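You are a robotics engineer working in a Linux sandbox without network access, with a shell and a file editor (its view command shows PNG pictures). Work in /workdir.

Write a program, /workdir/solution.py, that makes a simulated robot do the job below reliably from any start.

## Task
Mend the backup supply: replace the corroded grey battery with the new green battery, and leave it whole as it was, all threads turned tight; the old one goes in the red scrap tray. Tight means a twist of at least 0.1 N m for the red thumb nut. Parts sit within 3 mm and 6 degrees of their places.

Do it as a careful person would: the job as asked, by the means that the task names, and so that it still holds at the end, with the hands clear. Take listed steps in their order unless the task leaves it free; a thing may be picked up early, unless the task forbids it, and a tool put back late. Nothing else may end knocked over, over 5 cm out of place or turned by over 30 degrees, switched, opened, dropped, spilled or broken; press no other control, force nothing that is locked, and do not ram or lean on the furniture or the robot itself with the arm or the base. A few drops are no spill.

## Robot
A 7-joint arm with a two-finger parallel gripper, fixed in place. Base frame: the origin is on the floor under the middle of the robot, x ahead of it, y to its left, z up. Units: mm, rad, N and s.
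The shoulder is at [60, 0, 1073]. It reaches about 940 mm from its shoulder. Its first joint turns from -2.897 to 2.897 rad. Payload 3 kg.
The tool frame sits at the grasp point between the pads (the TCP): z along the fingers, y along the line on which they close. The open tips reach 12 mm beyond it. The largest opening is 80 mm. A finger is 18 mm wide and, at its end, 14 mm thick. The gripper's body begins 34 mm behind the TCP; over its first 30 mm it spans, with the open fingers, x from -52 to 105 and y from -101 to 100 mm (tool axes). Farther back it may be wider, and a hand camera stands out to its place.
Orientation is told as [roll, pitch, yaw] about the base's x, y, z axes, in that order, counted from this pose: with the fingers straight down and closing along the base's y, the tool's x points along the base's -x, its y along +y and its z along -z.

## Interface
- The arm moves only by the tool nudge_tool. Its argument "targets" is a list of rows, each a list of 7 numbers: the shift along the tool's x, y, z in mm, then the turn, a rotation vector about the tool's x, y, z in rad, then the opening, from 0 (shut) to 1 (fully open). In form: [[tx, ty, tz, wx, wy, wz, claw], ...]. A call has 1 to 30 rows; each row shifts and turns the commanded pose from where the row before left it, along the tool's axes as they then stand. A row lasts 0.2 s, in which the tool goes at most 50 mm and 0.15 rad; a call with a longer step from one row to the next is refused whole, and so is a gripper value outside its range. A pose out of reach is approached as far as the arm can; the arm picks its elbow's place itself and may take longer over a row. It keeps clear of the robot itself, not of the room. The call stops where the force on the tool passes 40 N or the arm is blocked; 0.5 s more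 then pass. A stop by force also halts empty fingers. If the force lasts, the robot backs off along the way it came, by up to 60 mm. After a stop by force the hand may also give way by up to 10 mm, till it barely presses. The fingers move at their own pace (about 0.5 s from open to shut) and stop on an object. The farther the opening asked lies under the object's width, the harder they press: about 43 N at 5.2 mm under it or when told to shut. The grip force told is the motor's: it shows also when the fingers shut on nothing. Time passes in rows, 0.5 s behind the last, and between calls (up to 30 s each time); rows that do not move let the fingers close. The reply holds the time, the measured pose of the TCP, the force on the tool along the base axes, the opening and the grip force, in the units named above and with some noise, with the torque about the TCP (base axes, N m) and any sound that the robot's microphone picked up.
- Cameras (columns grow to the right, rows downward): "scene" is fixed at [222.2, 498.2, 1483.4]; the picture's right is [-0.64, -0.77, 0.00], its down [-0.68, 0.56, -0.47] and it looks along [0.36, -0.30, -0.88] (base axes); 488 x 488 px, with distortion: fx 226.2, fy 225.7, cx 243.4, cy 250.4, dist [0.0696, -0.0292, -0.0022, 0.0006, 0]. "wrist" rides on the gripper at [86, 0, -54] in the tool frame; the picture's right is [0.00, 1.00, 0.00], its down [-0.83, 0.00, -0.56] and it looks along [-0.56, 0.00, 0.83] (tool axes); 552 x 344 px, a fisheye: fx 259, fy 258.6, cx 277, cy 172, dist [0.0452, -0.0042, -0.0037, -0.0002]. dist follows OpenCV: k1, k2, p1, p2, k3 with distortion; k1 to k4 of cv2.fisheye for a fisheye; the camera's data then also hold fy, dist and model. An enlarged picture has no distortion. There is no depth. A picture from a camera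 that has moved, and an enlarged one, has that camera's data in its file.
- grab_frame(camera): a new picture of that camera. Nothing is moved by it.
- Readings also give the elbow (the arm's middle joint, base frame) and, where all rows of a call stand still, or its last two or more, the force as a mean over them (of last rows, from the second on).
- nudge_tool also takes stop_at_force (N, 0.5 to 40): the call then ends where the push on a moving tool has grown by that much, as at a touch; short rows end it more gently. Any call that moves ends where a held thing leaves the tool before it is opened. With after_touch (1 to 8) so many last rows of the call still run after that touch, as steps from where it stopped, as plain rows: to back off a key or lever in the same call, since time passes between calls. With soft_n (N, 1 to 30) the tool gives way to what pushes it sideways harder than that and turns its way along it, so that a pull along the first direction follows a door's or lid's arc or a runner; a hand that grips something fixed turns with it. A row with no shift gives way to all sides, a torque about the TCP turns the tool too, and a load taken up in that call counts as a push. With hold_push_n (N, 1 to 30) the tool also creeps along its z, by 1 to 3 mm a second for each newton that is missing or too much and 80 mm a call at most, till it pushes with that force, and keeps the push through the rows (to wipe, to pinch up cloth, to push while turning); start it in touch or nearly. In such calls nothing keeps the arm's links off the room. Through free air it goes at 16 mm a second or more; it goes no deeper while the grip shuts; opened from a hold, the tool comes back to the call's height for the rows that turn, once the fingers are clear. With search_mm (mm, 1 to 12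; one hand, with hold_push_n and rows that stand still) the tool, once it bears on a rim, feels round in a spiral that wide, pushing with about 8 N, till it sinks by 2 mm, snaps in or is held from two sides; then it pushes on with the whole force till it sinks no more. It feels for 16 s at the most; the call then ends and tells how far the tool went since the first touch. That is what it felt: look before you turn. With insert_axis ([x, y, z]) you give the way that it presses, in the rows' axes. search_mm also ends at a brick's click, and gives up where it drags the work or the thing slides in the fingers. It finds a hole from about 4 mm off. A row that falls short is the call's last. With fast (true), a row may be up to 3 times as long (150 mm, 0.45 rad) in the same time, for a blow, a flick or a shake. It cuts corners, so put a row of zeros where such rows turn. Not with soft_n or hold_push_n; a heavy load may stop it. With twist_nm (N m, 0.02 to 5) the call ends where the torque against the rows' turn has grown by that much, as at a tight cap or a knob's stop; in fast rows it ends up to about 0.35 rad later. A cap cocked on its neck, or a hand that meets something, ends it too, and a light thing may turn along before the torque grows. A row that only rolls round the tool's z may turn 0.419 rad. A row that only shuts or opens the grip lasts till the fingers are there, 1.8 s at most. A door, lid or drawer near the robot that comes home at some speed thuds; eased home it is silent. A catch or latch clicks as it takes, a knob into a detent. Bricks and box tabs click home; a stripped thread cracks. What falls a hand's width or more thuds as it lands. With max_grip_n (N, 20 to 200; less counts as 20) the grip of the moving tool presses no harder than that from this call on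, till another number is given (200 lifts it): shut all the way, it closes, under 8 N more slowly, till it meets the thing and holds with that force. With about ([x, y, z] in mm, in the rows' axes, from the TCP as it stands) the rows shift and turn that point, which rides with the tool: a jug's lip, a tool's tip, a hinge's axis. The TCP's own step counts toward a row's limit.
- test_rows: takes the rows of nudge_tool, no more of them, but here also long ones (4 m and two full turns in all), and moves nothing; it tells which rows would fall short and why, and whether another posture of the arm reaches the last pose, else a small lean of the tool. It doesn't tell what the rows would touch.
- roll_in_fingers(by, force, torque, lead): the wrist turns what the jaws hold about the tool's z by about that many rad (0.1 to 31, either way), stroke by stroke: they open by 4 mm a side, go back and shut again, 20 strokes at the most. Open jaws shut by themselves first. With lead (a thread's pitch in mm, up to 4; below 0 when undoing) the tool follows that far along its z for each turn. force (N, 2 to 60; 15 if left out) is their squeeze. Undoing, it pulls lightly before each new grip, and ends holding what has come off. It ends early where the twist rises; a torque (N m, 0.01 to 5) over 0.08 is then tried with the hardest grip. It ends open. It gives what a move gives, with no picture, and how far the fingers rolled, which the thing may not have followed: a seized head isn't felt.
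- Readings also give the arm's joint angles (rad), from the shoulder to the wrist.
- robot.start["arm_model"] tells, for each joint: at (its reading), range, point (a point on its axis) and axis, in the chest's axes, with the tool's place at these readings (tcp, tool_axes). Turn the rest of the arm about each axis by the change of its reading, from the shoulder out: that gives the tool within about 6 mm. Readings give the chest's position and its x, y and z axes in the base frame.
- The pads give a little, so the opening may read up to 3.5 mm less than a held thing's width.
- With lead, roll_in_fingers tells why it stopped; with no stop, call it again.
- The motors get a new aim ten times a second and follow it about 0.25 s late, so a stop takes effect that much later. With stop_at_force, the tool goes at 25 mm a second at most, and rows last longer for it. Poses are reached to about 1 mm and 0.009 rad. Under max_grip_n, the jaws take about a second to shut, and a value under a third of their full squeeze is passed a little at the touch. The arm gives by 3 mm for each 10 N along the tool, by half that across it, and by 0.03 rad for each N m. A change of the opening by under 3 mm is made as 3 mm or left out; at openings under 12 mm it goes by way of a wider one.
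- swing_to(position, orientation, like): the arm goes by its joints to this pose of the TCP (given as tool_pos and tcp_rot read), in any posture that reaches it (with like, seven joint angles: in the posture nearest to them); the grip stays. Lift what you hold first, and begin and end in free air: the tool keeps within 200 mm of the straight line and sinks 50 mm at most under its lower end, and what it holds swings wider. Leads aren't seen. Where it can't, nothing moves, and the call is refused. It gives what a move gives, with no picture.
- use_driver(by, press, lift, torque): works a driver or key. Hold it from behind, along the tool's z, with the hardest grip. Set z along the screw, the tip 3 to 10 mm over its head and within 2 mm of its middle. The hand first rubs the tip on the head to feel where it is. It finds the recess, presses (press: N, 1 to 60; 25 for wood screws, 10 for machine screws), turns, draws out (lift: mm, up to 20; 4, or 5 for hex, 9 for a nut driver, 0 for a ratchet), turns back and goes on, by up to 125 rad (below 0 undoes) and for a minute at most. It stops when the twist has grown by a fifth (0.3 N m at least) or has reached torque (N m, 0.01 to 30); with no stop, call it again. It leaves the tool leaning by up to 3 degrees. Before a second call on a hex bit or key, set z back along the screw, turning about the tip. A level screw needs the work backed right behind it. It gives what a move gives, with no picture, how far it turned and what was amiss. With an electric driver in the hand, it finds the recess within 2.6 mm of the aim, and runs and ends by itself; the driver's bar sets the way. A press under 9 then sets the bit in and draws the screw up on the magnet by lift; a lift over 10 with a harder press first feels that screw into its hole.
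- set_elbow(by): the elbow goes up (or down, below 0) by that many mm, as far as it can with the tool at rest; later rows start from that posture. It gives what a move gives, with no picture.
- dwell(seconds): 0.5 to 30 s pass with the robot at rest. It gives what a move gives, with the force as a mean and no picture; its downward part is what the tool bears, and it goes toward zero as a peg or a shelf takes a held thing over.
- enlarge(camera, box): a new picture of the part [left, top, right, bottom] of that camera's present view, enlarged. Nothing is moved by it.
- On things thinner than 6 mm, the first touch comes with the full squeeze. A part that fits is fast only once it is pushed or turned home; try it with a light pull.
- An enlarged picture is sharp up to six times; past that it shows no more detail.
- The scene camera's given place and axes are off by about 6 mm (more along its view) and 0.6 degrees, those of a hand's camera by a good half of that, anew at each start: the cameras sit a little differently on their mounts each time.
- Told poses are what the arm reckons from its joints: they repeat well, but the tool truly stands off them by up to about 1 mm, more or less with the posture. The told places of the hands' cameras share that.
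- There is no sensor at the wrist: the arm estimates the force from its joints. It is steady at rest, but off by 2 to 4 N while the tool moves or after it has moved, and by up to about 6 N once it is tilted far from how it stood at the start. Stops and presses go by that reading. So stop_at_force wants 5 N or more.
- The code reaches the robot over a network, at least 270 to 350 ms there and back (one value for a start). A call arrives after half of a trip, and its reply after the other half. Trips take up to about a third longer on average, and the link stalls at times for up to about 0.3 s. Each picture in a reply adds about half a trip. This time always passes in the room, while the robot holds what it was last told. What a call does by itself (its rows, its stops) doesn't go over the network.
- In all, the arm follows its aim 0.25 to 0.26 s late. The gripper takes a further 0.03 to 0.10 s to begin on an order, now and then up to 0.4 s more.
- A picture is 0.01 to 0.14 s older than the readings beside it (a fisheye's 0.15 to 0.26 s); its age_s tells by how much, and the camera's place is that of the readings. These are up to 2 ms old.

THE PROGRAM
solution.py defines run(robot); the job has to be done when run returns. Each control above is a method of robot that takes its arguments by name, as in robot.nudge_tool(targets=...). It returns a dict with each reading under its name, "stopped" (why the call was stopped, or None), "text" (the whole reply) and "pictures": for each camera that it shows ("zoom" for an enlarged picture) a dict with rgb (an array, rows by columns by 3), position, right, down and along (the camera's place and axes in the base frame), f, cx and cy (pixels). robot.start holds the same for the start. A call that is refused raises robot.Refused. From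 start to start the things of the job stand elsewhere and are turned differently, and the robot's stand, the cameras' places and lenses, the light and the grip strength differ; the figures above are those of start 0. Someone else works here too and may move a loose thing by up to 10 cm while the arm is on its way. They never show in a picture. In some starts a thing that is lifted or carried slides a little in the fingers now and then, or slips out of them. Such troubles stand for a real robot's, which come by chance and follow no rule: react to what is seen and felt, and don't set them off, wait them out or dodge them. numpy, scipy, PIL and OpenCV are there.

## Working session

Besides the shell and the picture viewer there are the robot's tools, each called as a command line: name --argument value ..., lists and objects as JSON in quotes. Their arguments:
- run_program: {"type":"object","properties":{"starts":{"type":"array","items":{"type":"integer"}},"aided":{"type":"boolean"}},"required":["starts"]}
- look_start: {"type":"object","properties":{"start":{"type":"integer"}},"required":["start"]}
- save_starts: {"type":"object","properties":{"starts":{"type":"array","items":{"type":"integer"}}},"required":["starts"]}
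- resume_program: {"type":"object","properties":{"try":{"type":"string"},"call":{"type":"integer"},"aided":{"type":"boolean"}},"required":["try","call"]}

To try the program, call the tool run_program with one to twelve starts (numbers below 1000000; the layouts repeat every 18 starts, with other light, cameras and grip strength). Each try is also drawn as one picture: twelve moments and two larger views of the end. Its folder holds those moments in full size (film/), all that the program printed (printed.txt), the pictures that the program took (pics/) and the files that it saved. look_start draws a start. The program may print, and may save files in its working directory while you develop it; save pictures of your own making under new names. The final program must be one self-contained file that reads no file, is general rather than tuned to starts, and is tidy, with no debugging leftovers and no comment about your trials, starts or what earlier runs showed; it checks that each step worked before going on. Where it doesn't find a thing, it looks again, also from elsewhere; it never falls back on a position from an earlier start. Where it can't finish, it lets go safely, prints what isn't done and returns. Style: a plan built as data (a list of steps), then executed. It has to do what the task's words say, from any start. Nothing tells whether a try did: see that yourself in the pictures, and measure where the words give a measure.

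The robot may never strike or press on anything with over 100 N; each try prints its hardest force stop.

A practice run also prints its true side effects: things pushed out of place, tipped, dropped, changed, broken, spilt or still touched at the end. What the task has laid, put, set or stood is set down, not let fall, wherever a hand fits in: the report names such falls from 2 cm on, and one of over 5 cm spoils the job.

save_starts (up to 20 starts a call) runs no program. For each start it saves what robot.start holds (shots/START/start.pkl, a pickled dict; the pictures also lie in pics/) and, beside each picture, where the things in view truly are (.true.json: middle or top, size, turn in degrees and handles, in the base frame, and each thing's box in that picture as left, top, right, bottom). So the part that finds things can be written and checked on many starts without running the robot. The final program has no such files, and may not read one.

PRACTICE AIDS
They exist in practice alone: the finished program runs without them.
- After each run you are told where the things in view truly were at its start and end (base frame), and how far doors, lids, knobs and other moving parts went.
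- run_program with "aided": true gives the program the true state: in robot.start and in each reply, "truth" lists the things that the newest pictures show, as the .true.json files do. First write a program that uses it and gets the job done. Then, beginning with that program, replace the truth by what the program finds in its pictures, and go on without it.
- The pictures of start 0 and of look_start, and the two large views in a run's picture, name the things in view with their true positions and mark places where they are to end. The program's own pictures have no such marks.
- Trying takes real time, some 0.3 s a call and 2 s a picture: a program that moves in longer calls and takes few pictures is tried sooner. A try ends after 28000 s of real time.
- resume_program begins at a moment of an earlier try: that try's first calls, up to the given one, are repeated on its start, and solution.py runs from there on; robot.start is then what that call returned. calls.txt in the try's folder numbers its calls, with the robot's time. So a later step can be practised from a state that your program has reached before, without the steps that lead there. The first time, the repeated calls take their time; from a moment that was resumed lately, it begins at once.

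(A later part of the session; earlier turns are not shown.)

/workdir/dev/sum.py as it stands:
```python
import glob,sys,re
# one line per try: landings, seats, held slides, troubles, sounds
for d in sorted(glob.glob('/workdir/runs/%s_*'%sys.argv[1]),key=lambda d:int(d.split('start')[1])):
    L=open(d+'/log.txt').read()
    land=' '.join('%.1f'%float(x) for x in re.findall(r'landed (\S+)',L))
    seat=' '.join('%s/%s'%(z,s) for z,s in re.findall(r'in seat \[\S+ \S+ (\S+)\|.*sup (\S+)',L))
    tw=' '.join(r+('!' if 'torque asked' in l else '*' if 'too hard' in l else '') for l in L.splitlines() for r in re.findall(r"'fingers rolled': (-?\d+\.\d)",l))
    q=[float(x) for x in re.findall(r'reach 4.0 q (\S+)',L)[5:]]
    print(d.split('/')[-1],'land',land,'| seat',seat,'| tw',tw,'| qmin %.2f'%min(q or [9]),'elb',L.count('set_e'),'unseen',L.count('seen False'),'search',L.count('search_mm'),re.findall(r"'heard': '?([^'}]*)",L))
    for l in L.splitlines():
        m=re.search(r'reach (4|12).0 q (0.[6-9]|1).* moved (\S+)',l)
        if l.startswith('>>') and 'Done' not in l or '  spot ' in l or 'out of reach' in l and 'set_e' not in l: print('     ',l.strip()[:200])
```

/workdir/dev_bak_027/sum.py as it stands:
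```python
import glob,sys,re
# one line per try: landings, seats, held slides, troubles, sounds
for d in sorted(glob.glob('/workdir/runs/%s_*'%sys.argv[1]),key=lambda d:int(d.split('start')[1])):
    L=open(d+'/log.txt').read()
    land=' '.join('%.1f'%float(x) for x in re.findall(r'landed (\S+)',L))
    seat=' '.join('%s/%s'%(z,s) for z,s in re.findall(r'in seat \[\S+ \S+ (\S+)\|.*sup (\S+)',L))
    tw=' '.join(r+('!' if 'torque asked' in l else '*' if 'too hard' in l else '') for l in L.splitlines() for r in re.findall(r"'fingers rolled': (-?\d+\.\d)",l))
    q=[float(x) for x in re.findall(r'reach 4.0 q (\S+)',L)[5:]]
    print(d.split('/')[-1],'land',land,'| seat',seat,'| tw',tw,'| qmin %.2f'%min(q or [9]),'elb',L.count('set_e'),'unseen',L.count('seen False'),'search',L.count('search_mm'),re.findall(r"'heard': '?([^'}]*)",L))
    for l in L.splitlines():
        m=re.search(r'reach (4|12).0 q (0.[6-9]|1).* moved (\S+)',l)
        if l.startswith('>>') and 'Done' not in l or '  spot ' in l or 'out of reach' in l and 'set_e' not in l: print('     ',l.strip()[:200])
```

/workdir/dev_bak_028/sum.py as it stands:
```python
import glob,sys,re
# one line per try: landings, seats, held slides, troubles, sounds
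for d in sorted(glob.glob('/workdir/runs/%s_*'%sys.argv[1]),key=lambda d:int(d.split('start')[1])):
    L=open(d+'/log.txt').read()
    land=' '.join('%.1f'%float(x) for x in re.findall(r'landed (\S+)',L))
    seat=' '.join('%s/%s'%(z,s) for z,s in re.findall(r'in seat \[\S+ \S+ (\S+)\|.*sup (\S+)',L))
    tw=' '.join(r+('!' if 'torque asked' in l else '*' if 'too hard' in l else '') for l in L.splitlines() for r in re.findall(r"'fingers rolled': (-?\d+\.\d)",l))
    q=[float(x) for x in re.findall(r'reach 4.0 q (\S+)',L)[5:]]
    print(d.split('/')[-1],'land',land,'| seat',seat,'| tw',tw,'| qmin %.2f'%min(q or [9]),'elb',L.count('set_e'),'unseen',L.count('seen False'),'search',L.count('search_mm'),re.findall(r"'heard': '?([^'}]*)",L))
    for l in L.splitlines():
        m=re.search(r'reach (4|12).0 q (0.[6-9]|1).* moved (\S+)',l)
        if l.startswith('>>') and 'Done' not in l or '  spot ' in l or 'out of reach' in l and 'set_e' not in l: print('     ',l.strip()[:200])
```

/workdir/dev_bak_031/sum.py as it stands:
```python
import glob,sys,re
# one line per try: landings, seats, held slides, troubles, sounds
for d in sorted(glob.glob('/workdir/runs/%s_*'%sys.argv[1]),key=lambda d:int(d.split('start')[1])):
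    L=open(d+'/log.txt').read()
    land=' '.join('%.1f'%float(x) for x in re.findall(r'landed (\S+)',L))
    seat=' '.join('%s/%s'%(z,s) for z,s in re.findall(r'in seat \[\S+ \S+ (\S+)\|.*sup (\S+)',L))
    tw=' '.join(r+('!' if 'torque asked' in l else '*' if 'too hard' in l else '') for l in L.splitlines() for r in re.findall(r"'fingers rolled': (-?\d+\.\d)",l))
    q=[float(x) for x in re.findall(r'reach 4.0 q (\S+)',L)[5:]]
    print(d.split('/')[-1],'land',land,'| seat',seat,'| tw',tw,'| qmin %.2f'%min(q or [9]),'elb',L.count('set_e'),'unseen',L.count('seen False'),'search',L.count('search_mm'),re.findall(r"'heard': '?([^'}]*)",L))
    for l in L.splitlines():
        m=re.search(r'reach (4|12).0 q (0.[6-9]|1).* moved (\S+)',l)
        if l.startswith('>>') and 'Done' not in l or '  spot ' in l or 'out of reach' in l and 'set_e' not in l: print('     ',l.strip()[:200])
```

```bash
cd /workdir && python3 dev/sum.py 032 && grep -n -B3 -A6 "40 N\|passed" runs/032_start56/log.txt | cut -c1-330 | head -40; cat runs/032_start56/printed.txt; ls runs/032_start56 | head -20
```

```text
032_start56 land -0.2 -0.3 0.1 0.6 0.5 0.1 1.4 0.0 5.2 | seat -0.0/95 0.2/95 -0.1/99 -0.0/96 | tw -17.6 -15.7 -6.2 16.7 16.2 4.9! 0.0! | qmin 0.75 elb 15 unseen 0 search 0 ['pop', 'snap']
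032_start57 land 0.3 -0.0 -0.2 0.4 -0.2 1.3 2.9 6.9 | seat -0.8/99 0.2/95 -0.0/99 -0.8/98 | tw -16.5 -15.7 -6.2 20.4 12.5 4.5! 0.0! | qmin 0.00 elb 8 unseen 0 search 2 ['pop', 'snap']
032_start58 land -0.2 0.2 0.2 0.4 0.6 2.0 0.2 4.9 | seat 0.7/89 0.6/95 0.1/94 -0.4/90 | tw -17.6 -15.7 -6.2 20.5 12.4 4.7! 0.0! | qmin 0.06 elb 12 unseen 0 search 0 ['pop', 'snap']
032_start59 land -0.4 -0.2 -0.7 0.5 0.4 0.4 7.0 2.7 5.0 | seat -0.1/96 0.5/95 0.1/97 -0.2/100 | tw -16.7 -15.7 -6.2 20.2 12.7 4.8! 1.0! 0.3! | qmin 0.70 elb 18 unseen 0 search 2 ['pop', 'snap']
032_start60 land 0.6 0.7 8.3 0.6 1.1 0.4 0.6 0.6 4.5 | seat -0.1/90 0.4/95 0.0/97 -0.1/100 | tw -14.1 -15.7 -9.4 17.9 15.0 4.7! 0.5! 2.0 0.0! | qmin 0.50 elb 11 unseen 0 search 0 ['pop', 'snap', 'thud']
      >>  Tried to put the cover on, but the part has slipped out of the fingers.
032_start61 land -0.7 0.1 -0.1 0.8 0.2 7.7 0.2 4.8 | seat -0.2/88 0.1/95 0.0/99 -0.6/100 | tw -17.1 -15.7 -6.2 21.1 11.8 4.9! 0.0! | qmin 0.00 elb 10 unseen 0 search 1 ['pop', 'snap']
032_start62 land -0.2 0.2 0.1 0.6 -0.2 1.1 -0.1 4.5 | seat -0.1/93 -0.0/98 0.0/97 -0.3/98 | tw -17.6 -15.7 -6.2 17.1 15.9 4.8! 0.0! | qmin 0.78 elb 24 unseen 0 search 0 ['pop', 'snap']
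032_start63 land -0.1 -0.1 0.4 0.3 0.0 7.2 0.0 3.7 | seat -0.3/82 -0.1/98 -0.0/98 -0.3/98 | tw -14.1 -15.7 -9.4 19.7 13.2 4.3! 0.0! | qmin 0.18 elb 19 unseen 0 search 1 ['pop', 'snap']
      >>  Tried to lift off the cover, but the part has slipped out of the fingers.
      >>  Tried to lift off the cover, but the part has slipped out of the fingers.
      >>  Tried to lift off the cover, but the part has slipped out of the fingers.
032_start64 land 0.7 0.2 -0.1 0.5 0.3 0.3 7.5 0.2 4.7 | seat -0.0/95 0.3/97 -0.0/99 -0.5/92 | tw -17.4 -15.7 -6.2 19.8 13.1 4.4! 0.0! | qmin 0.72 elb 20 unseen 0 search 1 ['pop', 'snap']
032_start65 land -0.1 -0.1 0.2 -0.0 -0.1 1.2 0.1 4.8 | seat -0.1/92 0.3/92 -0.1/97 -0.2/94 | tw -17.6 -15.7 -6.2 19.5 13.4 4.5! 1.0! 0.0! | qmin 0.75 elb 11 unseen 0 search 0 ['pop', 'snap']
032_start66 land -0.9 6.2 -0.2 0.2 0.6 -0.6 0.1 7.3 0.1 5.1 | seat 0.1/93 0.2/96 0.1/96 -0.0/94 | tw -17.8 -15.7 -6.2 19.8 13.1 4.9! 0.0! | qmin 0.00 elb 19 unseen 0 search 1 ['pop', 'snap', 'thud']
      >>  Tried to put the old battery in the scrap tray, but the part has slipped out of the fingers.
      >>  Tried to put the cover on, but the part has slipped out of the fingers.
      >>  Tried to turn the thumb nut on tight, but the part has slipped out of the fingers.
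      spot nut True [627.4 443.3 740.0|0.0 0.0 -42.0] (9.2s)
032_start67 land 0.2 0.5 0.3 0.6 0.2 0.5 0.2 4.7 | seat -0.4/94 0.0/92 0.1/98 -0.5/94 | tw -17.2 -15.7 -6.2 19.1 13.8 5.1! 0.5! 0.0! | qmin 0.83 elb 17 unseen 0 search 0 ['pop', 'snap']
62-  #37 picture 10 wrist
63-      held nut seen True sups 0/100 tool in part [-0.5 -0.0 17.5|-0.0 -0.2 -0.0] err 0.1 0.1 -0.3 yaw -162.5 tilt 0
64-  #38 t268.7 nudge {'stop_at_force': 8.0, 'n': 25, 'sum': [0.27, 0.18, 121.23, -0.0, -0.0, 0.01], 'o': 0} -> [580.2, 200.3, 766.1] [-0.002, -0.002, 3.133] F[0.2, 0.1, -1.1] M[0.01, 0.06, 0.07] w16.4 j357 [0.05, -0.06, -2.72]  
65:  #39 t271.3 nudge {'stop_at_force': 6.0, 'n': 13, 'sum': [0.4, 0.27, 18.63, -0.0, -0.0, -0.01], 'o': 0} -> [580.6, 200.2, 757.3] [-0.002, -0.004, 3.142] F[-0.4, 1.2, 0.6] M[-0.11, -0.03, -0.06] w16.4 j357 [0.05, -0.07, -2.72] stopped in row 9: the force on the tool passed its limit at 40 N (the readings are from after the st
66-      landed -0.17 over
67:  #40 t272.6 nudge {'n': 1, 'sum': [-0.0, -0.0, -0.0, 0.0, 0.0, -0.0], 'o': 34} -> [580.6, 200.2, 757.2] [-0.002, -0.004, 3.142] F[0.8, 1.5, -0.7] M[-0.15, 0.04, -0.04] w34.4 j357 [0.05, -0.07, -2.73]  {'mean force': [0.58, 1.52, -0.43], 'stops so far': '1, the hardest at 40 N'}
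68:  #41 t274.2 nudge {'n': 4, 'sum': [0.0, 0.0, -45.0, -0.0, 0.0, 0.0], 'o': 34} -> [580.7, 200.3, 802.7] [-0.002, -0.004, 3.142] F[-0.9, 0.4, -1.0] M[-0.1, -0.12, -0.07] w34.4 j357 [0.07, -0.07, -2.73]  {'stops so far': '1, the hardest at 40 N'}
69:  #42 t276.5 nudge {'n': 7, 'sum': [-0.32, -0.16, -80.94, -0.0, 0.0, 0.0], 'o': 34} -> [579.9, 200.3, 883.0] [-0.002, -0.004, 3.142] F[-0.6, 1.2, -1.6] M[-0.2, -0.03, -0.15] w34.4 j357 [0.1, -0.05, -2.74]  {'stops so far': '1, the hardest at 40 N'}
70-  #43 picture 11 wrist
71-      match nut reach 4.0 q 1.00 sups 100 [580.2 200.2 740.0|-0.0 0.0 -32.7] moved 0.17 err -0.8 0.2 0.5 yaw -15.7 tilt 0 (0.0s)
72-== lift off the cover (call 43, t 276.5)
73-      grasp cover [-3.0 0.0 62.0|0.0 0.0 180.0] w16 posture [527.38   0.     0.66  -0.98] (0.1s)
74:  #44 t280.5 nudge {'n': 12, 'sum': [-153.01, -210.14, -36.34, -0.0, 0.0, 0.57], 'o': 34} -> [484.7, 445.8, 919.9] [0.002, 0.003, 2.571] F[1.2, -0.9, -1.1] M[0.09, 0.06, 0.0] w34.4 j357 [0.13, -0.07, -1.71]  {'stops so far': '1, the hardest at 40 N'}
75:  #45 t281.5 nudge {'n': 1, 'sum': [-0.0, 0.0, 0.0, -0.0, -0.0, 0.0], 'o': 36} -> [485.0, 445.5, 919.9] [0.002, 0.003, 2.571] F[1.4, -0.9, -1.1] M[0.09, 0.07, 0.02] w34.4 j357 [0.13, -0.07, -1.71]  {'mean force': [1.41, -0.91, -1.15], 'stops so far': '1, the hardest at 40 N'}
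76-  #46 picture 12 wrist
77-      match supply reach 4.0 q 1.00 sups 100 [511.8 427.9 740.0|0.0 -0.0 -32.7] moved 0.21 err -1.2 -0.1 0.5 yaw 0.3 tilt 0 (0.1s)
78:  #47 t284.9 nudge {'stop_at_force': 8.0, 'n': 9, 'sum': [-1.0, 0.32, 41.89, 0.0, -0.0, -0.0], 'o': 36} -> [484.7, 445.9, 878.2] [0.002, 0.003, 2.571] F[0.4, 0.6, -1.3] M[-0.09, -0.07, 0.05] w34.4 j357 [0.12, -0.09, -1.7]  {'stops so far': '1, the hardest at 40 N'}
79-  #48 picture 13 wrist
80-      match supply reach 4.0 q 0.97 sups 97 [511.8 427.9 740.1|-0.0 0.0 -32.6] moved 0.13 err -1.2 -0.1 0.6 yaw 0.4 tilt 0 (0.1s)
81:  #49 t288.4 nudge {'stop_at_force': 8.0, 'n': 10, 'sum': [-0.47, 0.5, 28.06, 0.0, -0.0, -0.0], 'o': 36} -> [483.8, 446.3, 849.7] [-0.004, -0.004, 2.571] F[-0.6, -0.7, -0.3] M[-0.02, -0.11, 0.0] w34.4 j357 [0.13, -0.09, -1.7]  {'stops so far': '1, the hardest at 40 N'}
82:  #50 t289.5 nudge {'n': 1, 'sum': [0.32, 0.23, -0.27, -0.0, 0.0, 0.0], 'o': 36} -> [483.8, 446.3, 849.5] [-0.004, -0.004, 2.571] F[-0.6, -1.1, 0.1] M[-0.01, -0.1, 0.0] w34.4 j357 [0.13, -0.09, -1.7]  {'stops so far': '1, the hardest at 40 N'}
83:  #51 t290.6 nudge {'n': 1, 'sum': [0.32, 0.23, -0.39, -0.0, 0.0, 0.0], 'o': 36} -> [483.3, 445.2, 850.7] [-0.004, -0.004, 2.571] F[-1.7, 1.0, -0.4] M[-0.16, -0.22, -0.04] w34.4 j357 [0.13, -0.09, -1.7]  {'stops so far': '1, the hardest at 40 N'}
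84:  #52 t291.8 nudge {'n': 1, 'sum': [0.22, -0.49, 0.34, -0.0, 0.0, 0.0], 'o': 36} -> [484.9, 445.6, 850.6] [-0.004, -0.004, 2.571] F[-1.1, 0.5, -0.2] M[-0.14, -0.2, 0.03] w34.4 j357 [0.13, -0.09, -1.7]  {'stops so far': '1, the hardest at 40 N'}
85:  #53 t293.0 nudge {'n': 1, 'sum': [0.0, 0.0, 0.0, 0.0, -0.0, 0.0], 'o': 0} -> [484.8, 445.7, 850.6] [-0.004, -0.004, 2.571] F[-1.2, 0.6, -0.3] M[-0.14, -0.19, 0.03] w15.6 j357 [0.13, -0.09, -1.7]  {'mean force': [-1.16, 0.58, -0.24], 'stops so far': '1, the hardest at 40 N'}
86:  #54 t296.4 nudge {'n': 12, 'sum': [-0.06, -0.06, -16.0, -0.0, 0.0, -0.0], 'o': 0} -> [484.9, 445.3, 866.0] [-0.004, -0.004, 2.571] F[0.1, 0.3, -3.4] M[-0.13, -0.06, -0.07] w15.6 j357 [0.13, -0.09, -1.7]  {'stops so far': '1, the hardest at 40 N'}
87:  #55 t298.5 nudge {'n': 6, 'sum': [-0.27, -0.27, -68.69, -0.0, 0.0, -0.0], 'o': 0} -> [484.8, 445.7, 934.4] [-0.002, -0.004, 2.571] F[-0.2, -0.2, -2.9] M[-0.1, -0.06, -0.15] w15.6 j357 [0.16, -0.07, -1.72]  {'stops so far': '1, the hardest at 40 N'}
88-      parking cover [200.0 500.0 740.0|0.0 0.0 -90.0] room 140 (0.5s)
89:  #56 t302.6 nudge {'n': 13, 'sum': [-188.29, 205.19, 0.51, 0.0, 0.0, 1.0], 'o': 0} -> [199.4, 502.4, 935.2] [0.0, -0.005, 1.576] F[-0.1, -0.8, -2.1] M[0.14, 0.0, -0.02] w15.6 j357 [0.28, -0.05, -0.24]  {'stops so far': '1, the hardest at 40 N'}
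90-  #57 picture 14 wrist
91-      held cover seen True sups 85/85/85/85 tool in part [-3.2 0.7 62.7|-0.0 -0.2 -180.0] err -1.3 0.3 0.0 yaw 0.3 tilt 0
92:  #58 t309.4 nudge {'stop_at_force': 8.0, 'n': 25, 'sum': [-0.26, -1.3, 124.54, 0.0, 0.0, 0.01], 'o': 0} -> [201.7, 502.4, 810.0] [0.0, -0.005, 1.567] F[-0.3, -0.1, -1.0] M[-0.14, -0.07, 0.0] w15.6 j357 [0.17, -0.15, -0.16]  {'stops so far': '1, the hardest at 40 N'}
93:  #59 t310.5 nudge {'n': 1, 'sum': [-0.38, 0.56, -0.4, -0.0, 0.0, 0.0], 'o': 0} -> [201.0, 503.1, 809.8] [0.0, -0.005, 1.567] F[-0.2, 0.2, -1.6] M[-0.13, -0.11, -0.01] w15.6 j357 [0.17, -0.15, -0.16]  {'stops so far': '1, the hardest at 40 N'}
94:  #60 t313.2 nudge {'stop_at_force': 6.0, 'n': 12, 'sum': [0.01, 0.27, 17.14, 0.0, 0.0, -0.0], 'o': 0} -> [201.1, 503.8, 802.4] [0.0, -0.007, 1.568] F[0.2, -0.2, -1.3] M[-0.08, -0.2, -0.04] w15.6 j357 [0.16, -0.16, -0.16] TOUCH {'stops so far': '1, the hardest at 40 N'}
95-      landed -0.26 over
96:  #61 t314.5 nudge {'n': 1, 'sum': [0.0, 0.0, 0.0, -0.0, 0.0, -0.0], 'o': 34} -> [201.1, 503.8, 802.4] [0.0, -0.007, 1.568] F[0.3, -0.3, -1.3] M[-0.02, -0.14, -0.03] w33.6 j357 [0.16, -0.16, -0.16]  {'mean force': [0.27, -0.32, -1.19], 'stops so far': '1, the hardest at 40 N'}
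97:  #62 t316.2 nudge {'n': 4, 'sum': [0.0, -0.0, -45.0, 0.0, 0.0, 0.0], 'o': 34} -> [201.4, 503.0, 847.3] [0.0, -0.007, 1.568] F[-0.1, 0.0, -1.7] M[-0.05, -0.15, -0.14] w33.6 j357 [0.2, -0.12, -0.18]  {'stops so far': '1, the hardest at 40 N'}
98:  #63 t317.8 nudge {'n': 3, 'sum': [-0.25, -0.0, -36.26, 0.0, 0.0, 0.0], 'o': 34} -> [201.5, 502.8, 884.1] [0.0, -0.007, 1.568] F[1.2, -0.1, -0.4] M[-0.09, 0.11, -0.01] w33.6 j357 [0.22, -0.09, -0.21]  {'stops so far': '1, the hardest at 40 N'}
99-  #64 picture 15 wrist
100-      match cover reach 4.0 q 0.84 sups 84/84 [200.5 500.7 740.0|0.0 0.0 -90.3] moved 0.16 err -0.5 0.7 0.5 yaw -0.3 tilt 0 (0.1s)
101-== pull out the link (call 64, t 317.8)
Done: the new battery is in, the supply is closed, and the old battery is in the scrap tray.
calls.txt
film
film.png
log.txt
map034.png
map055.png
map073.png
map120.png
pics
printed.txt
solution.py
state000.pkl
state013.pkl
state017.pkl
state020.pkl
state043.pkl
state064.pkl
state084.pkl
state109.pkl
state153.pkl
```

View /workdir/runs/032_start56/film.png

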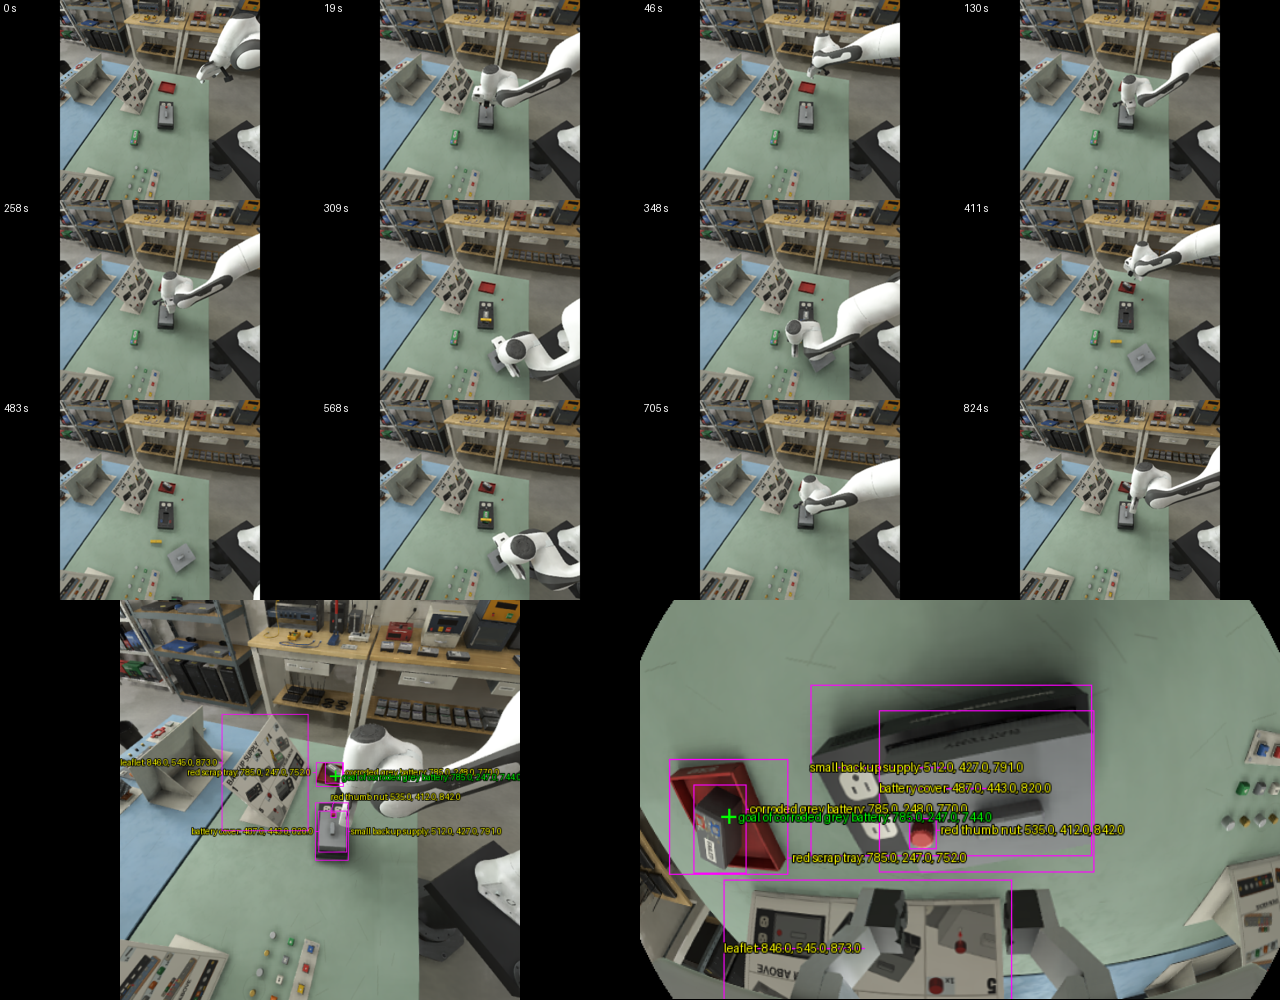

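```bash
cd /workdir && grep -h "passed its limit" runs/0[23]*/log.txt | cut -c1-600; for s in 57 59 61 63 64 66; do echo "-- $s"; grep -n -B7 -A2 "search_mm" runs/032_start$s/log.txt | sed -e 's/j357.*\] //' | cut -c1-260; done | head -90
```

```text
  #122 t446.8 nudge {'stop_at_force': 8.0, 'n': 10, 'sum': [-0.43, -0.58, 27.12, 0.01, 0.02, 0.0], 'o': 63} -> [598.5, 346.8, 820.0] [-0.321, 0.092, 1.583] F[0.7, 0.0, 1.5] M[0.1, 0.09, 0.16] w62.8 j357 [-0.0, -0.64, -0.45] stopped in row 10: the force on the tool passed its limit at 40 N (the readings are from after the stop); the commanded pose is now the measured one {'stops so far': '1, the hardest at 40 N', 'stopped in row 10': 'the force on the tool passed its limit at 40 N (the readings are from after the stop); the commanded pose is now the measured one'}
  #138 t475.4 nudge {'stop_at_force': 8.0, 'n': 9, 'sum': [2.76, 0.46, 26.17, 0.02, -0.01, 0.0], 'o': 63} -> [598.0, 343.5, 818.8] [-0.304, -0.002, 1.648] F[-0.6, -1.3, -0.5] M[0.21, -0.24, 0.19] w62.8 j357 [0.06, -0.57, -0.58] stopped in row 9: the force on the tool passed its limit at 40 N (the readings are from after the stop); the commanded pose is now the measured one {'stops so far': '2, the hardest at 40 N', 'stopped in row 9': 'the force on the tool passed its limit at 40 N (the readings are from after the stop); the commanded pose is now the measured one'}
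  #180 t557.6 nudge {'stop_at_force': 8.0, 'n': 9, 'sum': [3.09, 0.65, 25.66, 0.01, -0.01, 0.0], 'o': 63} -> [598.8, 343.1, 819.1] [-0.314, 0.0, 1.644] F[0.8, -1.4, 1.1] M[0.2, 0.16, 0.23] w62.8 j357 [0.07, -0.63, -0.54] stopped in row 9: the force on the tool passed its limit at 40 N (the readings are from after the stop); the commanded pose is now the measured one {'stops so far': '3, the hardest at 40 N', 'stopped in row 9': 'the force on the tool passed its limit at 40 N (the readings are from after the stop); the commanded pose is now the measured one'}
  #267 t723.7 nudge {'stop_at_force': 8.0, 'n': 9, 'sum': [1.89, 0.44, 26.35, 0.02, -0.01, 0.0], 'o': 63} -> [597.6, 344.1, 819.0] [-0.312, -0.009, 1.646] F[0.2, 0.6, 1.9] M[0.19, 0.13, -0.01] w62.8 j357 [0.11, -0.66, -0.52] stopped in row 9: the force on the tool passed its limit at 40 N (the readings are from after the stop); the commanded pose is now the measured one {'stops so far': '4, the hardest at 40 N', 'stopped in row 9': 'the force on the tool passed its limit at 40 N (the readings are from after the stop); the commanded pose is now the measured one'}
  #247 t861.9 nudge {'n': 1, 'sum': [-0.0, 0.0, -0.0, -0.0, 0.0, -0.0], 'o': 0} -> [606.7, 48.6, 786.3] [0.002, 0.201, 2.22] F[-2.2, -0.2, -0.3] M[0.06, -0.56, -0.23] w43.4 j357 [0.08, -0.63, -1.58] stopped in row 1: the force on the tool passed its limit at 40 N (the readings are from after the stop); the commanded pose is now the measured one {'mean force': [-2.41, -1.86, 3.32], 'stops so far': '1, the hardest at 40 N', 'stopped in row 1': 'the force on the tool passed its limit at 40 N (the readings are from after the stop); the commanded pose is now the measured one'}
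  #174 t538.0 nudge {'n': 1, 'sum': [0.0, 0.0, 0.0, 0.0, -0.0, 0.0], 'o': 0} -> [574.6, 39.7, 786.0] [-0.001, 0.203, -0.258] F[1.4, 2.2, 1.0] M[-0.15, 0.2, 0.02] w43.7 j357 [0.23, -0.09, 0.37] stopped in row 1: the force on the tool passed its limit at 40 N (the readings are from after the stop); the commanded pose is now the measured one {'mean force': [0.25, 2.6, 1.8], 'stops so far': '1, the hardest at 40 N', 'stopped in row 1': 'the force on the tool passed its limit at 40 N (the readings are from after the stop); the commanded pose is now the measured one'}
  #75 t352.1 nudge {'n': 1, 'sum': [-0.0, 0.0, 0.0, -0.0, 0.0, -0.0], 'o': 0} -> [497.7, 67.0, 850.4] [-0.003, 0.005, 1.719] F[2.1, 0.7, 4.5] M[-0.28, 0.29, -0.05] w15.6 j357 [0.12, -0.05, -1.53] stopped in row 1: the force on the tool passed its limit at 40 N (the readings are from after the stop); the commanded pose is now the measured one {'mean force': [-0.13, 0.98, 7.16], 'stops so far': '1, the hardest at 40 N', 'stopped in row 1': 'the force on the tool passed its limit at 40 N (the readings are from after the stop); the commanded pose is now the measured one'}
  #39 t271.3 nudge {'stop_at_force': 6.0, 'n': 13, 'sum': [0.4, 0.27, 18.63, -0.0, -0.0, -0.01], 'o': 0} -> [580.6, 200.2, 757.3] [-0.002, -0.004, 3.142] F[-0.4, 1.2, 0.6] M[-0.11, -0.03, -0.06] w16.4 j357 [0.05, -0.07, -2.72] stopped in row 9: the force on the tool passed its limit at 40 N (the readings are from after the stop); the commanded pose is now the measured one {'stops so far': '1, the hardest at 40 N', 'stopped in row 9': 'the force on the tool passed its limit at 40 N (the readings are from after the stop); the commanded pose is now the measured one'}
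-- 57
272-      held cover seen True sups 61/81/78/78 tool in part [-4.1 0.5 61.4|-0.1 0.1 -180.0] err -0.1 -0.7 -0.6 yaw -0.2 tilt 0
273-      match supply reach 4.0 q 0.95 sups 100 [436.0 -153.9 739.9|0.0 0.0 -97.0] moved 0.14 err -0.0 0.1 0.4 yaw 0.0 tilt 0 (0.1s)
274-  #173 t537.9 nudge {'n': 2, 'sum': [-45.17, -1.02, -0.12, 0.0, 0.0, -0.0], 'o': 0} -> [440.5, -119.8, 933.4] [-0.004, 0.009, 1.454] F[0.0, 2.6, -1.1] M[-0.34, 0.09, 0.18] w15.7  
275-  #174 t539.7 nudge {'stop_at_force': 8.0, 'n': 5, 'sum': [0.14, -0.09, 24.08, -0.0, -0.01, 0.0], 'o': 0} -> [440.6, -120.3, 909.8] [0.002, -0.001, 1.454] F[0.8, 1.7, -1.0] M[-0.24, 0.2, 0.09] w15.7  
276-  #175 t542.5 nudge {'stop_at_force': 8.0, 'n': 10, 'sum': [-0.22, -0.02, 46.48, 0.0, 0.0, 0.0], 'o': 0} -> [441.0, -120.1, 863.5] [0.002, -0.002, 1.445] F[-1.2, 0.0, -3.7] M[0.0, -0.02, -0.04] w15.7  
277-  #176 t545.5 nudge {'stop_at_force': 7.0, 'n': 17, 'sum': [0.05, 0.36, 24.18, 0.0, 0.0, -0.0], 'o': 0} -> [441.0, -120.0, 852.2] [-0.004, 0.0, 1.449] F[0.1, 0.9, -0.9] M[0.12, 0.2, -0.06] w15.7 TOUCH 
278-      landed 2.88 over
279:  #177 t552.0 nudge {'hold_push_n': 9, 'search_mm': 4, 'insert_axis': [-0.0, 0.003999989333341867, 0.9999920000106667], 'n': 5, 'sum': [-0.0, 0.0, 0.0, 0.0, -0.0, 0.0], 'o': 0} -> [440.8, -120.5, 849.4] [-0.005, 0.005, 1.435] F[-1.3, 0.4, -2.7] M[0.13, -0.
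280-  #178 t553.8 nudge {'hold_push_n': 2, 'soft_n': 3, 'n': 5, 'sum': [-0.0, -0.0, 0.0, 0.0, 0.0, -0.0], 'o': 0} -> [440.8, -120.5, 849.3] [-0.006, 0.005, 1.438] F[-1.7, 0.3, 1.0] M[-0.21, 0.1, -0.04] w15.7  {'mean force': [-1.62, 0.28, 0.65]}
281-  #179 t555.7 nudge {'n': 1, 'sum': [0.0, 0.0, 0.0, 0.0, -0.0, 0.0], 'o': 34} -> [440.8, -120.5, 849.4] [-0.005, 0.007, 1.438] F[-0.5, -0.3, -2.4] M[0.16, 0.01, -0.12] w33.7  {'mean force': [-0.58, -0.13, -2.29]}
--
307-      match supply reach 4.0 q 0.83 sups 83/83 [435.9 -154.0 739.8|-0.0 0.0 -97.1] moved 0.23 err -0.1 -0.1 0.3 yaw -0.1 tilt 0 (0.2s)
308-  #196 t587.3 nudge {'stop_at_force': 8.0, 'n': 2, 'sum': [0.41, 0.21, 9.03, -0.0, -0.0, 0.0], 'o': 0} -> [433.8, -180.1, 861.1] [0.0, -0.003, 2.491] F[1.0, 1.1, -1.5] M[-0.09, 0.1, -0.1] w17.0  
309-  #197 t588.3 nudge {'n': 1, 'sum': [-0.03, 0.57, 0.08, 0.0, 0.0, 0.0], 'o': 0} -> [432.6, -180.1, 861.0] [0.0, -0.003, 2.491] F[0.8, 0.8, -1.6] M[-0.05, 0.14, -0.03] w17.0  
310-  #198 t589.3 nudge {'n': 1, 'sum': [0.54, 0.13, 0.02, 0.0, 0.0, 0.0], 'o': 0} -> [433.0, -181.4, 861.1] [0.0, -0.003, 2.491] F[0.3, 1.6, -0.6] M[-0.03, -0.03, -0.01] w17.0  
311-  #199 t590.4 nudge {'n': 1, 'sum': [-0.12, -0.34, 0.08, 0.0, 0.0, 0.0], 'o': 0} -> [432.9, -181.3, 861.0] [0.0, -0.003, 2.491] F[0.4, 1.6, -0.4] M[-0.03, -0.02, -0.02] w17.0  
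312-  #200 t592.2 nudge {'stop_at_force': 5.0, 'n': 15, 'sum': [-0.08, -0.53, 21.03, 0.0, 0.0, -0.0], 'o': 0} -> [433.0, -181.1, 856.9] [0.0, -0.003, 2.491] F[-1.7, 1.4, -0.8] M[-0.09, -0.12, 0.05] w17.0 TOUCH 
313-      landed 6.93 over
314:  #201 t597.4 nudge {'hold_push_n': 9, 'search_mm': 4, 'insert_axis': [0.0029999955000020243, 2.168404344971009e-19, 0.9999955000033749], 'n': 5, 'sum': [0.0, 0.0, 0.0, -0.0, -0.0, 0.0], 'o': 0} -> [433.4, -180.7, 854.1] [0.0, 0.001, 2.494] F[0.0, 0.9, 0.8
315-  #202 t599.2 nudge {'hold_push_n': 2, 'soft_n': 3, 'n': 5, 'sum': [0.0, -0.0, 0.0, 0.0, -0.0, -0.0], 'o': 0} -> [433.4, -180.7, 854.1] [0.0, 0.001, 2.494] F[-1.0, 1.4, -0.3] M[-0.01, -0.02, -0.01] w16.9  {'mean force': [-1.1, 1.44, 1.77]}
316-  #203 t601.3 nudge {'hold_push_n': 4, 'soft_n': 3, 'n': 6, 'sum': [0.0, -0.0, 0.0, 0.0, -0.0, -0.0], 'o': 0} -> [433.4, -180.7, 854.1] [0.0, 0.003, 2.494] F[-1.6, 1.7, 2.9] M[-0.02, -0.05, 0.0] w16.9  {'mean force': [-1.99, 1.96, 4.04]}
-- 59
259-  #176 t556.9 nudge {'stop_at_force': 8.0, 'n': 12, 'sum': [-0.38, 0.4, 58.82, 0.0, -0.0, 0.0], 'o': 0} -> [514.8, 430.5, 852.6] [0.0, 0.003, 0.773] F[-1.7, -1.2, -0.4] M[0.01, -0.35, 0.07] w17.2  
260-  #177 picture 37 wrist
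261-      held link seen True sups 77/79/79/76 tool in part [-0.4 0.5 39.4|0.0 0.1 89.9] err 0.7 -0.2 -0.3 yaw 0.4 tilt 0
262-      match supply reach 4.0 q 0.81 sups 81/81 [564.8 379.0 739.9|-0.0 0.1 -45.8] moved 0.17 err 0.8 0.0 0.4 yaw 0.2 tilt 0 (0.2s)
263-  #178 t559.4 nudge {'stop_at_force': 8.0, 'n': 3, 'sum': [-0.52, 0.57, 14.11, -0.0, -0.0, 0.0], 'o': 0} -> [514.8, 431.2, 837.9] [0.0, 0.005, 0.773] F[-1.1, 0.8, -1.0] M[-0.09, -0.23, 0.07] w17.2  
264-  #179 t561.5 nudge {'stop_at_force': 7.0, 'n': 14, 'sum': [-0.07, 0.07, 20.41, -0.0, -0.0, 0.0], 'o': 0} -> [514.8, 431.4, 834.5] [0.0, 0.003, 0.773] F[-1.0, -0.1, 0.6] M[-0.12, -0.23, 0.01] w17.2 TOUCH 
265-      landed 7.01 over
266:  #180 t564.1 nudge {'hold_push_n': 9, 'search_mm': 4, 'insert_axis': [-0.0029999955000020247, -0.0, 0.999995500003375], 'n': 5, 'sum': [-0.0, -0.0, 0.0, -0.0, 0.0, 0.0], 'o': 0} -> [514.6, 431.4, 828.8] [0.007, 0.005, 0.766] F[-1.4, -0.9, 1.3] M[0.0, -0.2
267-  #181 t566.2 nudge {'hold_push_n': 2, 'soft_n': 3, 'n': 5, 'sum': [-0.0, 0.0, 0.0, -0.0, 0.0, -0.0], 'o': 0} -> [514.6, 431.4, 828.8] [0.007, 0.005, 0.766] F[-1.8, -0.7, 2.2] M[-0.04, -0.24, -0.08] w17.2  {'mean force': [-1.64, -0.94, 2.01]}
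268-  #182 t569.5 nudge {'hold_push_n': 30, 'soft_n': 3, 'n': 12, 'sum': [-0.0, 0.0, 0.0, -0.0, 0.0, -0.0], 'o': 0} -> [514.1, 431.3, 827.5] [0.002, 0.004, 0.768] F[-1.7, -0.5, 29.0] M[-0.06, -0.14, -0.03] w17.2  {'mean force': [-4.02, -2.91, 26.51], 'heard': 
--
296-  #202 t609.0 nudge {'stop_at_force': 8.0, 'n': 5, 'sum': [-0.04, 0.53, 23.4, 0.0, -0.0, 0.0], 'o': 0} -> [541.7, 403.3, 910.3] [0.002, 0.004, 2.342] F[-0.6, -0.6, 0.7] M[0.05, -0.19, 0.03] w15.6  
297-  #203 t612.0 nudge {'stop_at_force': 8.0, 'n': 10, 'sum': [0.27, 0.57, 46.3, 0.0, -0.0, -0.0], 'o': 0} -> [541.0, 402.6, 864.3] [-0.003, -0.004, 2.342] F[-2.1, -0.4, -1.8] M[0.16, -0.44, 0.12] w15.6  
298-  #204 t613.1 nudge {'n': 1, 'sum': [0.43, -0.12, 0.17, -0.0, 0.0, -0.0], 'o': 0} -> [541.0, 402.6, 864.4] [-0.003, -0.004, 2.342] F[-2.1, -0.5, -1.8] M[0.17, -0.43, 0.12] w15.6  
299-  #205 t614.1 nudge {'n': 1, 'sum': [0.43, -0.12, 0.23, -0.0, 0.0, -0.0], 'o': 0} -> [541.1, 401.3, 863.8] [-0.003, -0.004, 2.342] F[-2.3, -1.3, -1.7] M[0.13, -0.43, 0.15] w15.6  
300-  #206 t615.2 nudge {'n': 1, 'sum': [-0.18, -0.62, -0.13, -0.0, 0.0, -0.0], 'o': 0} -> [542.0, 402.6, 863.4] [-0.003, -0.004, 2.342] F[-2.7, -0.6, -1.6] M[0.11, -0.45, 0.1] w15.6  
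301-  #207 t618.2 nudge {'stop_at_force': 7.0, 'n': 16, 'sum': [-0.28, 0.39, 23.4, -0.0, 0.01, -0.0], 'o': 0} -> [541.8, 402.7, 852.7] [-0.003, -0.004, 2.342] F[-2.4, -1.2, -0.7] M[0.11, -0.31, 0.03] w15.6 TOUCH 
302-      landed 2.70 over
303:  #208 t635.7 nudge {'hold_push_n': 9, 'search_mm': 4, 'insert_axis': [0.003999989333341869, 0.002999971500070026, 0.9999875000500419], 'n': 5, 'sum': [0.0, -0.0, -0.0, 0.0, 0.0, 0.0], 'o': 0} -> [542.0, 401.7, 849.7] [-0.004, -0.003, 2.383] F[-4.1, 1.0, 7
304-  #209 t637.6 nudge {'hold_push_n': 2, 'soft_n': 3, 'n': 5, 'sum': [-0.0, 0.0, 0.0, -0.0, -0.0, 0.0], 'o': 0} -> [542.0, 401.7, 849.7] [-0.004, -0.003, 2.384] F[-1.9, 3.0, 2.1] M[0.29, -0.18, -0.87] w16.0  {'mean force': [-1.88, 2.81, 1.88]}
305-  #210 t638.8 nudge {'n': 1, 'sum': [0.0, 0.0, 0.0, -0.0, 0.0, -0.0], 'o': 34} -> [542.0, 400.3, 848.4] [-0.004, -0.004, 2.41] F[0.0, -1.7, -1.5] M[0.18, -0.11, -0.06] w34.0  {'mean force': [-0.51, -0.41, -0.5]}
-- 61
213-  #137 t488.6 nudge {'stop_at_force': 8.0, 'n': 12, 'sum': [0.45, 0.01, 58.68, -0.01, 0.0, 0.0], 'o': 0} -> [496.4, -76.0, 851.9] [0.004, -0.002, 0.131] F[-0.5, -0.2, -0.7] M[0.04, -0.05, 0.0] w17.2  
214-  #138 picture 33 wrist
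215-      held link seen True sups 94 tool in part [-0.1 0.1 38.8|0.0 -0.1 90.0] err 0.3 -0.1 0.6 yaw 0.5 tilt 0
216-      match supply reach 4.0 q 0.92 sups 92 [505.5 -147.3 739.8|-0.0 0.1 -82.5] moved 0.33 err 1.5 0.6 0.3 yaw -0.5 tilt 0 (0.1s)
217-  #139 t490.9 nudge {'stop_at_force': 8.0, 'n': 3, 'sum': [0.22, 0.1, 13.93, 0.0, 0.0, 0.0], 'o': 0} -> [496.3, -75.6, 837.8] [0.004, -0.002, 0.131] F[-0.3, 0.1, -0.3] M[0.0, -0.06, 0.04] w17.2  
218-  #140 t492.8 nudge {'stop_at_force': 7.0, 'n': 14, 'sum': [0.19, -0.32, 20.82, 0.0, 0.0, 0.0], 'o': 0} -> [496.3, -75.6, 834.7] [0.004, -0.002, 0.131] F[-2.0, -0.2, 3.9] M[0.13, -0.06, 0.03] w17.2 TOUCH 
219-      landed 7.73 over
220:  #141 t495.5 nudge {'hold_push_n': 9, 'search_mm': 4, 'insert_axis': [0.0019999986666669337, -0.003999981333365868, 0.9999900000273334], 'n': 5, 'sum': [-0.0, 0.0, 0.0, 0.0, 0.0, 0.0], 'o': 0} -> [495.6, -76.1, 828.3] [0.002, 0.007, 0.131] F[-0.4, 0.4, 0.
221-  #142 t497.4 nudge {'hold_push_n': 2, 'soft_n': 3, 'n': 5, 'sum': [0.0, 0.0, 0.0, 0.0, 0.0, -0.0], 'o': 0} -> [495.5, -76.0, 828.3] [0.002, 0.007, 0.131] F[-0.4, 0.4, 1.1] M[0.04, -0.04, 0.09] w17.2  {'mean force': [-0.46, 0.36, 1.5]}
222-  #143 t500.8 nudge {'hold_push_n': 30, 'soft_n': 3, 'n': 12, 'sum': [0.0, 0.0, 0.0, 0.0, 0.0, -0.0], 'o': 0} -> [495.3, -76.0, 827.0] [0.002, 0.0, 0.131] F[-1.8, 0.2, 30.6] M[-0.04, 0.11, 0.08] w17.2  {'mean force': [-3.65, 0.7, 26.69], 'heard': 'snap'}
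-- 63
340-      match supply reach 4.0 q 0.96 sups 96 [158.0 468.7 740.0|-0.0 0.1 5.6] moved 0.71 err 1.0 -0.3 0.5 yaw -0.4 tilt 0 (0.1s)
341-  #196 t594.6 nudge {'stop_at_force': 8.0, 'n': 3, 'sum': [-0.43, 0.0, 14.27, 0.0, 0.0, 0.0], 'o': 0} -> [87.6, 461.7, 839.8] [-0.007, -0.004, 1.676] F[-1.9, 0.2, -0.9] M[-0.01, -0.21, -0.07] w17.1  
342-  #197 t595.6 nudge {'n': 1, 'sum': [0.07, 0.69, -0.68, -0.0, 0.0, 0.0], 'o': 0} -> [87.4, 461.3, 840.8] [-0.007, -0.004, 1.676] F[-2.1, -0.6, -2.8] M[0.07, -0.34, -0.07] w17.1  
343-  #198 t596.6 nudge {'n': 1, 'sum': [-0.16, 0.55, -0.08, -0.0, 0.0, 0.0], 'o': 0} -> [85.9, 461.5, 840.8] [-0.007, -0.004, 1.676] F[-0.4, -1.6, -2.6] M[0.17, -0.07, -0.04] w17.1  
344-  #199 t597.6 nudge {'n': 1, 'sum': [0.06, -0.33, -0.08, -0.0, 0.0, 0.0], 'o': 0} -> [86.0, 461.5, 840.8] [-0.007, -0.004, 1.676] F[-0.3, -1.6, -2.6] M[0.17, -0.07, -0.04] w17.1  
345-  #200 t599.5 nudge {'stop_at_force': 7.0, 'n': 14, 'sum': [0.07, -0.72, 20.87, -0.01, 0.0, 0.0], 'o': 0} -> [86.0, 461.6, 837.1] [-0.002, 0.0, 1.668] F[0.5, -1.0, -1.3] M[0.09, 0.07, -0.01] w17.1 TOUCH 
346-      landed 7.17 over
347:  #201 t602.1 nudge {'hold_push_n': 9, 'search_mm': 4, 'insert_axis': [-0.0, 0.0019999986666669337, 0.9999980000006667], 'n': 5, 'sum': [0.0, 0.0, 0.0, 0.0, 0.0, -0.0], 'o': 0} -> [86.7, 461.4, 830.7] [0.0, 0.005, 1.67] F[-1.9, -1.5, -0.7] M[0.11, -0.2, -0
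348-  #202 t603.9 nudge {'hold_push_n': 2, 'soft_n': 3, 'n': 5, 'sum': [-0.0, 0.0, 0.0, -0.0, 0.0, -0.0], 'o': 0} -> [86.7, 461.5, 830.7] [0.0, 0.005, 1.67] F[-1.8, -1.6, 1.8] M[0.15, -0.17, 0.01] w17.1  {'mean force': [-1.79, -1.6, 1.64]}
349-  #203 t607.1 nudge {'hold_push_n': 30, 'soft_n': 3, 'n': 12, 'sum': [0.0, 0.0, 0.0, -0.0, 0.0, -0.0], 'o': 0} -> [86.7, 461.1, 829.5] [0.0, 0.003, 1.67] F[-1.3, -4.1, 31.8] M[0.17, -0.22, -0.01] w17.1  {'mean force': [-1.86, -4.96, 27.32], 'heard': 'snap'
-- 64
274-      held link seen True sups 91 tool in part [0.4 -1.2 38.8|-0.0 0.6 90.1] err -0.6 0.6 0.4 yaw -0.1 tilt 1
275-      match supply reach 4.0 q 0.91 sups 91 [626.9 328.9 740.2|-0.0 -0.0 -37.8] moved 0.29 err -0.1 -0.1 0.7 yaw -0.8 tilt 0 (0.1s)
276-  #179 t552.5 nudge {'stop_at_force': 8.0, 'n': 3, 'sum': [0.57, -0.04, 13.52, 0.0, -0.0, -0.0], 'o': 0} -> [569.3, 371.3, 838.3] [0.003, 0.01, 0.92] F[0.1, 1.3, 0.1] M[-0.32, 0.06, 0.02] w17.4  
277-  #180 t553.5 nudge {'n': 1, 'sum': [-0.39, -0.06, 0.06, 0.0, -0.0, -0.0], 'o': 0} -> [569.3, 371.3, 838.4] [0.003, 0.01, 0.92] F[0.0, 1.2, -0.2] M[-0.3, 0.08, 0.03] w17.4  
278-  #181 t554.6 nudge {'n': 1, 'sum': [-0.39, -0.06, 0.12, 0.0, -0.0, -0.0], 'o': 0} -> [570.0, 372.2, 838.3] [0.003, 0.01, 0.92] F[-0.2, 0.4, 0.1] M[-0.17, 0.04, -0.05] w17.4  
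279-  #182 t556.7 nudge {'stop_at_force': 7.0, 'n': 15, 'sum': [0.28, 0.01, 21.11, 0.0, -0.0, 0.01], 'o': 0} -> [569.9, 372.1, 834.7] [0.003, 0.01, 0.92] F[-0.6, -1.5, 1.8] M[-0.09, -0.25, -0.13] w17.4 TOUCH 
280-      landed 7.51 over
281:  #183 t559.6 nudge {'hold_push_n': 9, 'search_mm': 4, 'insert_axis': [-0.009999833334166666, -0.002999845501477019, 0.9999455006450383], 'n': 5, 'sum': [0.0, -0.0, 0.0, -0.0, 0.0, 0.0], 'o': 0} -> [569.0, 371.0, 828.1] [0.0, 0.002, 0.919] F[0.0, 0.6, 1.7]
282-  #184 t561.4 nudge {'hold_push_n': 2, 'soft_n': 3, 'n': 5, 'sum': [0.0, 0.0, 0.0, -0.0, -0.0, -0.0], 'o': 0} -> [569.1, 371.2, 828.1] [0.0, 0.0, 0.919] F[0.4, 0.7, 1.4] M[-0.01, 0.03, 0.09] w17.4  {'mean force': [0.24, 0.62, 1.78]}
283-  #185 t564.6 nudge {'hold_push_n': 30, 'soft_n': 3, 'n': 12, 'sum': [-0.0, 0.0, 0.0, 0.0, 0.0, 0.0], 'o': 0} -> [569.0, 371.3, 826.8] [0.002, -0.004, 0.918] F[-1.5, 0.7, 29.6] M[-0.15, 0.08, 0.0] w17.4  {'mean force': [-2.88, -1.05, 26.18], 'heard': 'snap
-- 66
289-  #182 t553.9 nudge {'stop_at_force': 8.0, 'n': 12, 'sum': [-1.66, -1.62, 56.18, 0.0, 0.01, -0.0], 'o': 0} -> [468.9, 343.6, 854.8] [0.001, 0.009, 0.838] F[1.5, 0.2, 0.4] M[-0.23, 0.14, -0.09] w16.9  
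290-  #183 picture 41 wrist
291-      held link seen True sups 89 tool in part [0.8 0.4 42.4|0.0 0.7 90.2] err 0.1 -0.1 -0.1 yaw -0.2 tilt 0
292-      match supply reach 4.0 q 0.80 sups 80/80 [522.0 294.8 740.0|-0.0 0.1 -42.1] moved 0.39 err 0.1 -0.3 0.5 yaw -0.1 tilt 0 (0.2s)
293-  #184 t556.0 nudge {'stop_at_force': 8.0, 'n': 3, 'sum': [0.06, -1.08, 13.09, -0.0, 0.0, -0.0], 'o': 0} -> [469.7, 342.8, 842.0] [0.002, 0.01, 0.847] F[0.9, 1.9, 0.4] M[-0.24, -0.05, -0.1] w16.9  
294-  #185 t557.9 nudge {'stop_at_force': 7.0, 'n': 15, 'sum': [-0.1, 0.02, 21.29, 0.0, 0.0, 0.01], 'o': 0} -> [469.9, 342.9, 838.0] [0.002, 0.01, 0.845] F[-0.8, -0.5, 1.4] M[-0.11, -0.18, 0.02] w16.9 TOUCH 
295-      landed 7.29 over
296:  #186 t560.5 nudge {'hold_push_n': 9, 'search_mm': 4, 'insert_axis': [-0.009999833334166663, -0.0019998986675669305, 0.999948000517331], 'n': 5, 'sum': [0.0, 0.0, 0.0, 0.0, 0.0, -0.0], 'o': 0} -> [469.4, 342.7, 831.6] [0.005, 0.019, 0.838] F[0.4, 0.7, 2.2
297-  #187 t562.3 nudge {'hold_push_n': 2, 'soft_n': 3, 'n': 5, 'sum': [0.0, 0.0, -0.0, 0.0, 0.0, -0.0], 'o': 0} -> [469.3, 342.8, 831.6] [0.005, 0.019, 0.836] F[0.6, 0.9, 1.6] M[-0.14, -0.05, -0.06] w16.9  {'mean force': [0.67, 0.83, 1.65]}
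298-  #188 t565.6 nudge {'hold_push_n': 30, 'soft_n': 3, 'n': 12, 'sum': [0.0, -0.0, 0.0, -0.0, -0.0, -0.0], 'o': 0} -> [468.9, 342.5, 830.6] [0.004, 0.01, 0.838] F[-0.1, -0.3, 29.0] M[-0.35, -0.04, -0.02] w16.9  {'mean force': [-1.96, -1.24, 26.52], 'heard': 
```

```bash
cd /workdir && for d in runs/0[123]*_start*; do [ -f $d/log.txt ] || continue; n=$(grep -c "'hold_push_n': 30" $d/log.txt); s=$(grep "'hold_push_n': 30" $d/log.txt | grep -c snap); a=$(grep -c "snap" $d/log.txt); echo "$n $s $a"; done | sort | uniq -c; grep -ho "'heard': '[^']*'" runs/0*/log.txt | sort | uniq -c; cat runs/032_start56/calls.txt | head -5
```

```text
     17 0 0 0
     54 1 1 1
     64 'heard': 'pop'
     54 'heard': 'snap'
     75 'heard': 'thud'
      1 'heard': 'thud, thud, thud'
1 3.9 s nudge_tool
2 4.3 s grab_frame
3 8.8 s nudge_tool
4 9.2 s grab_frame
5 13.9 s nudge_tool
```

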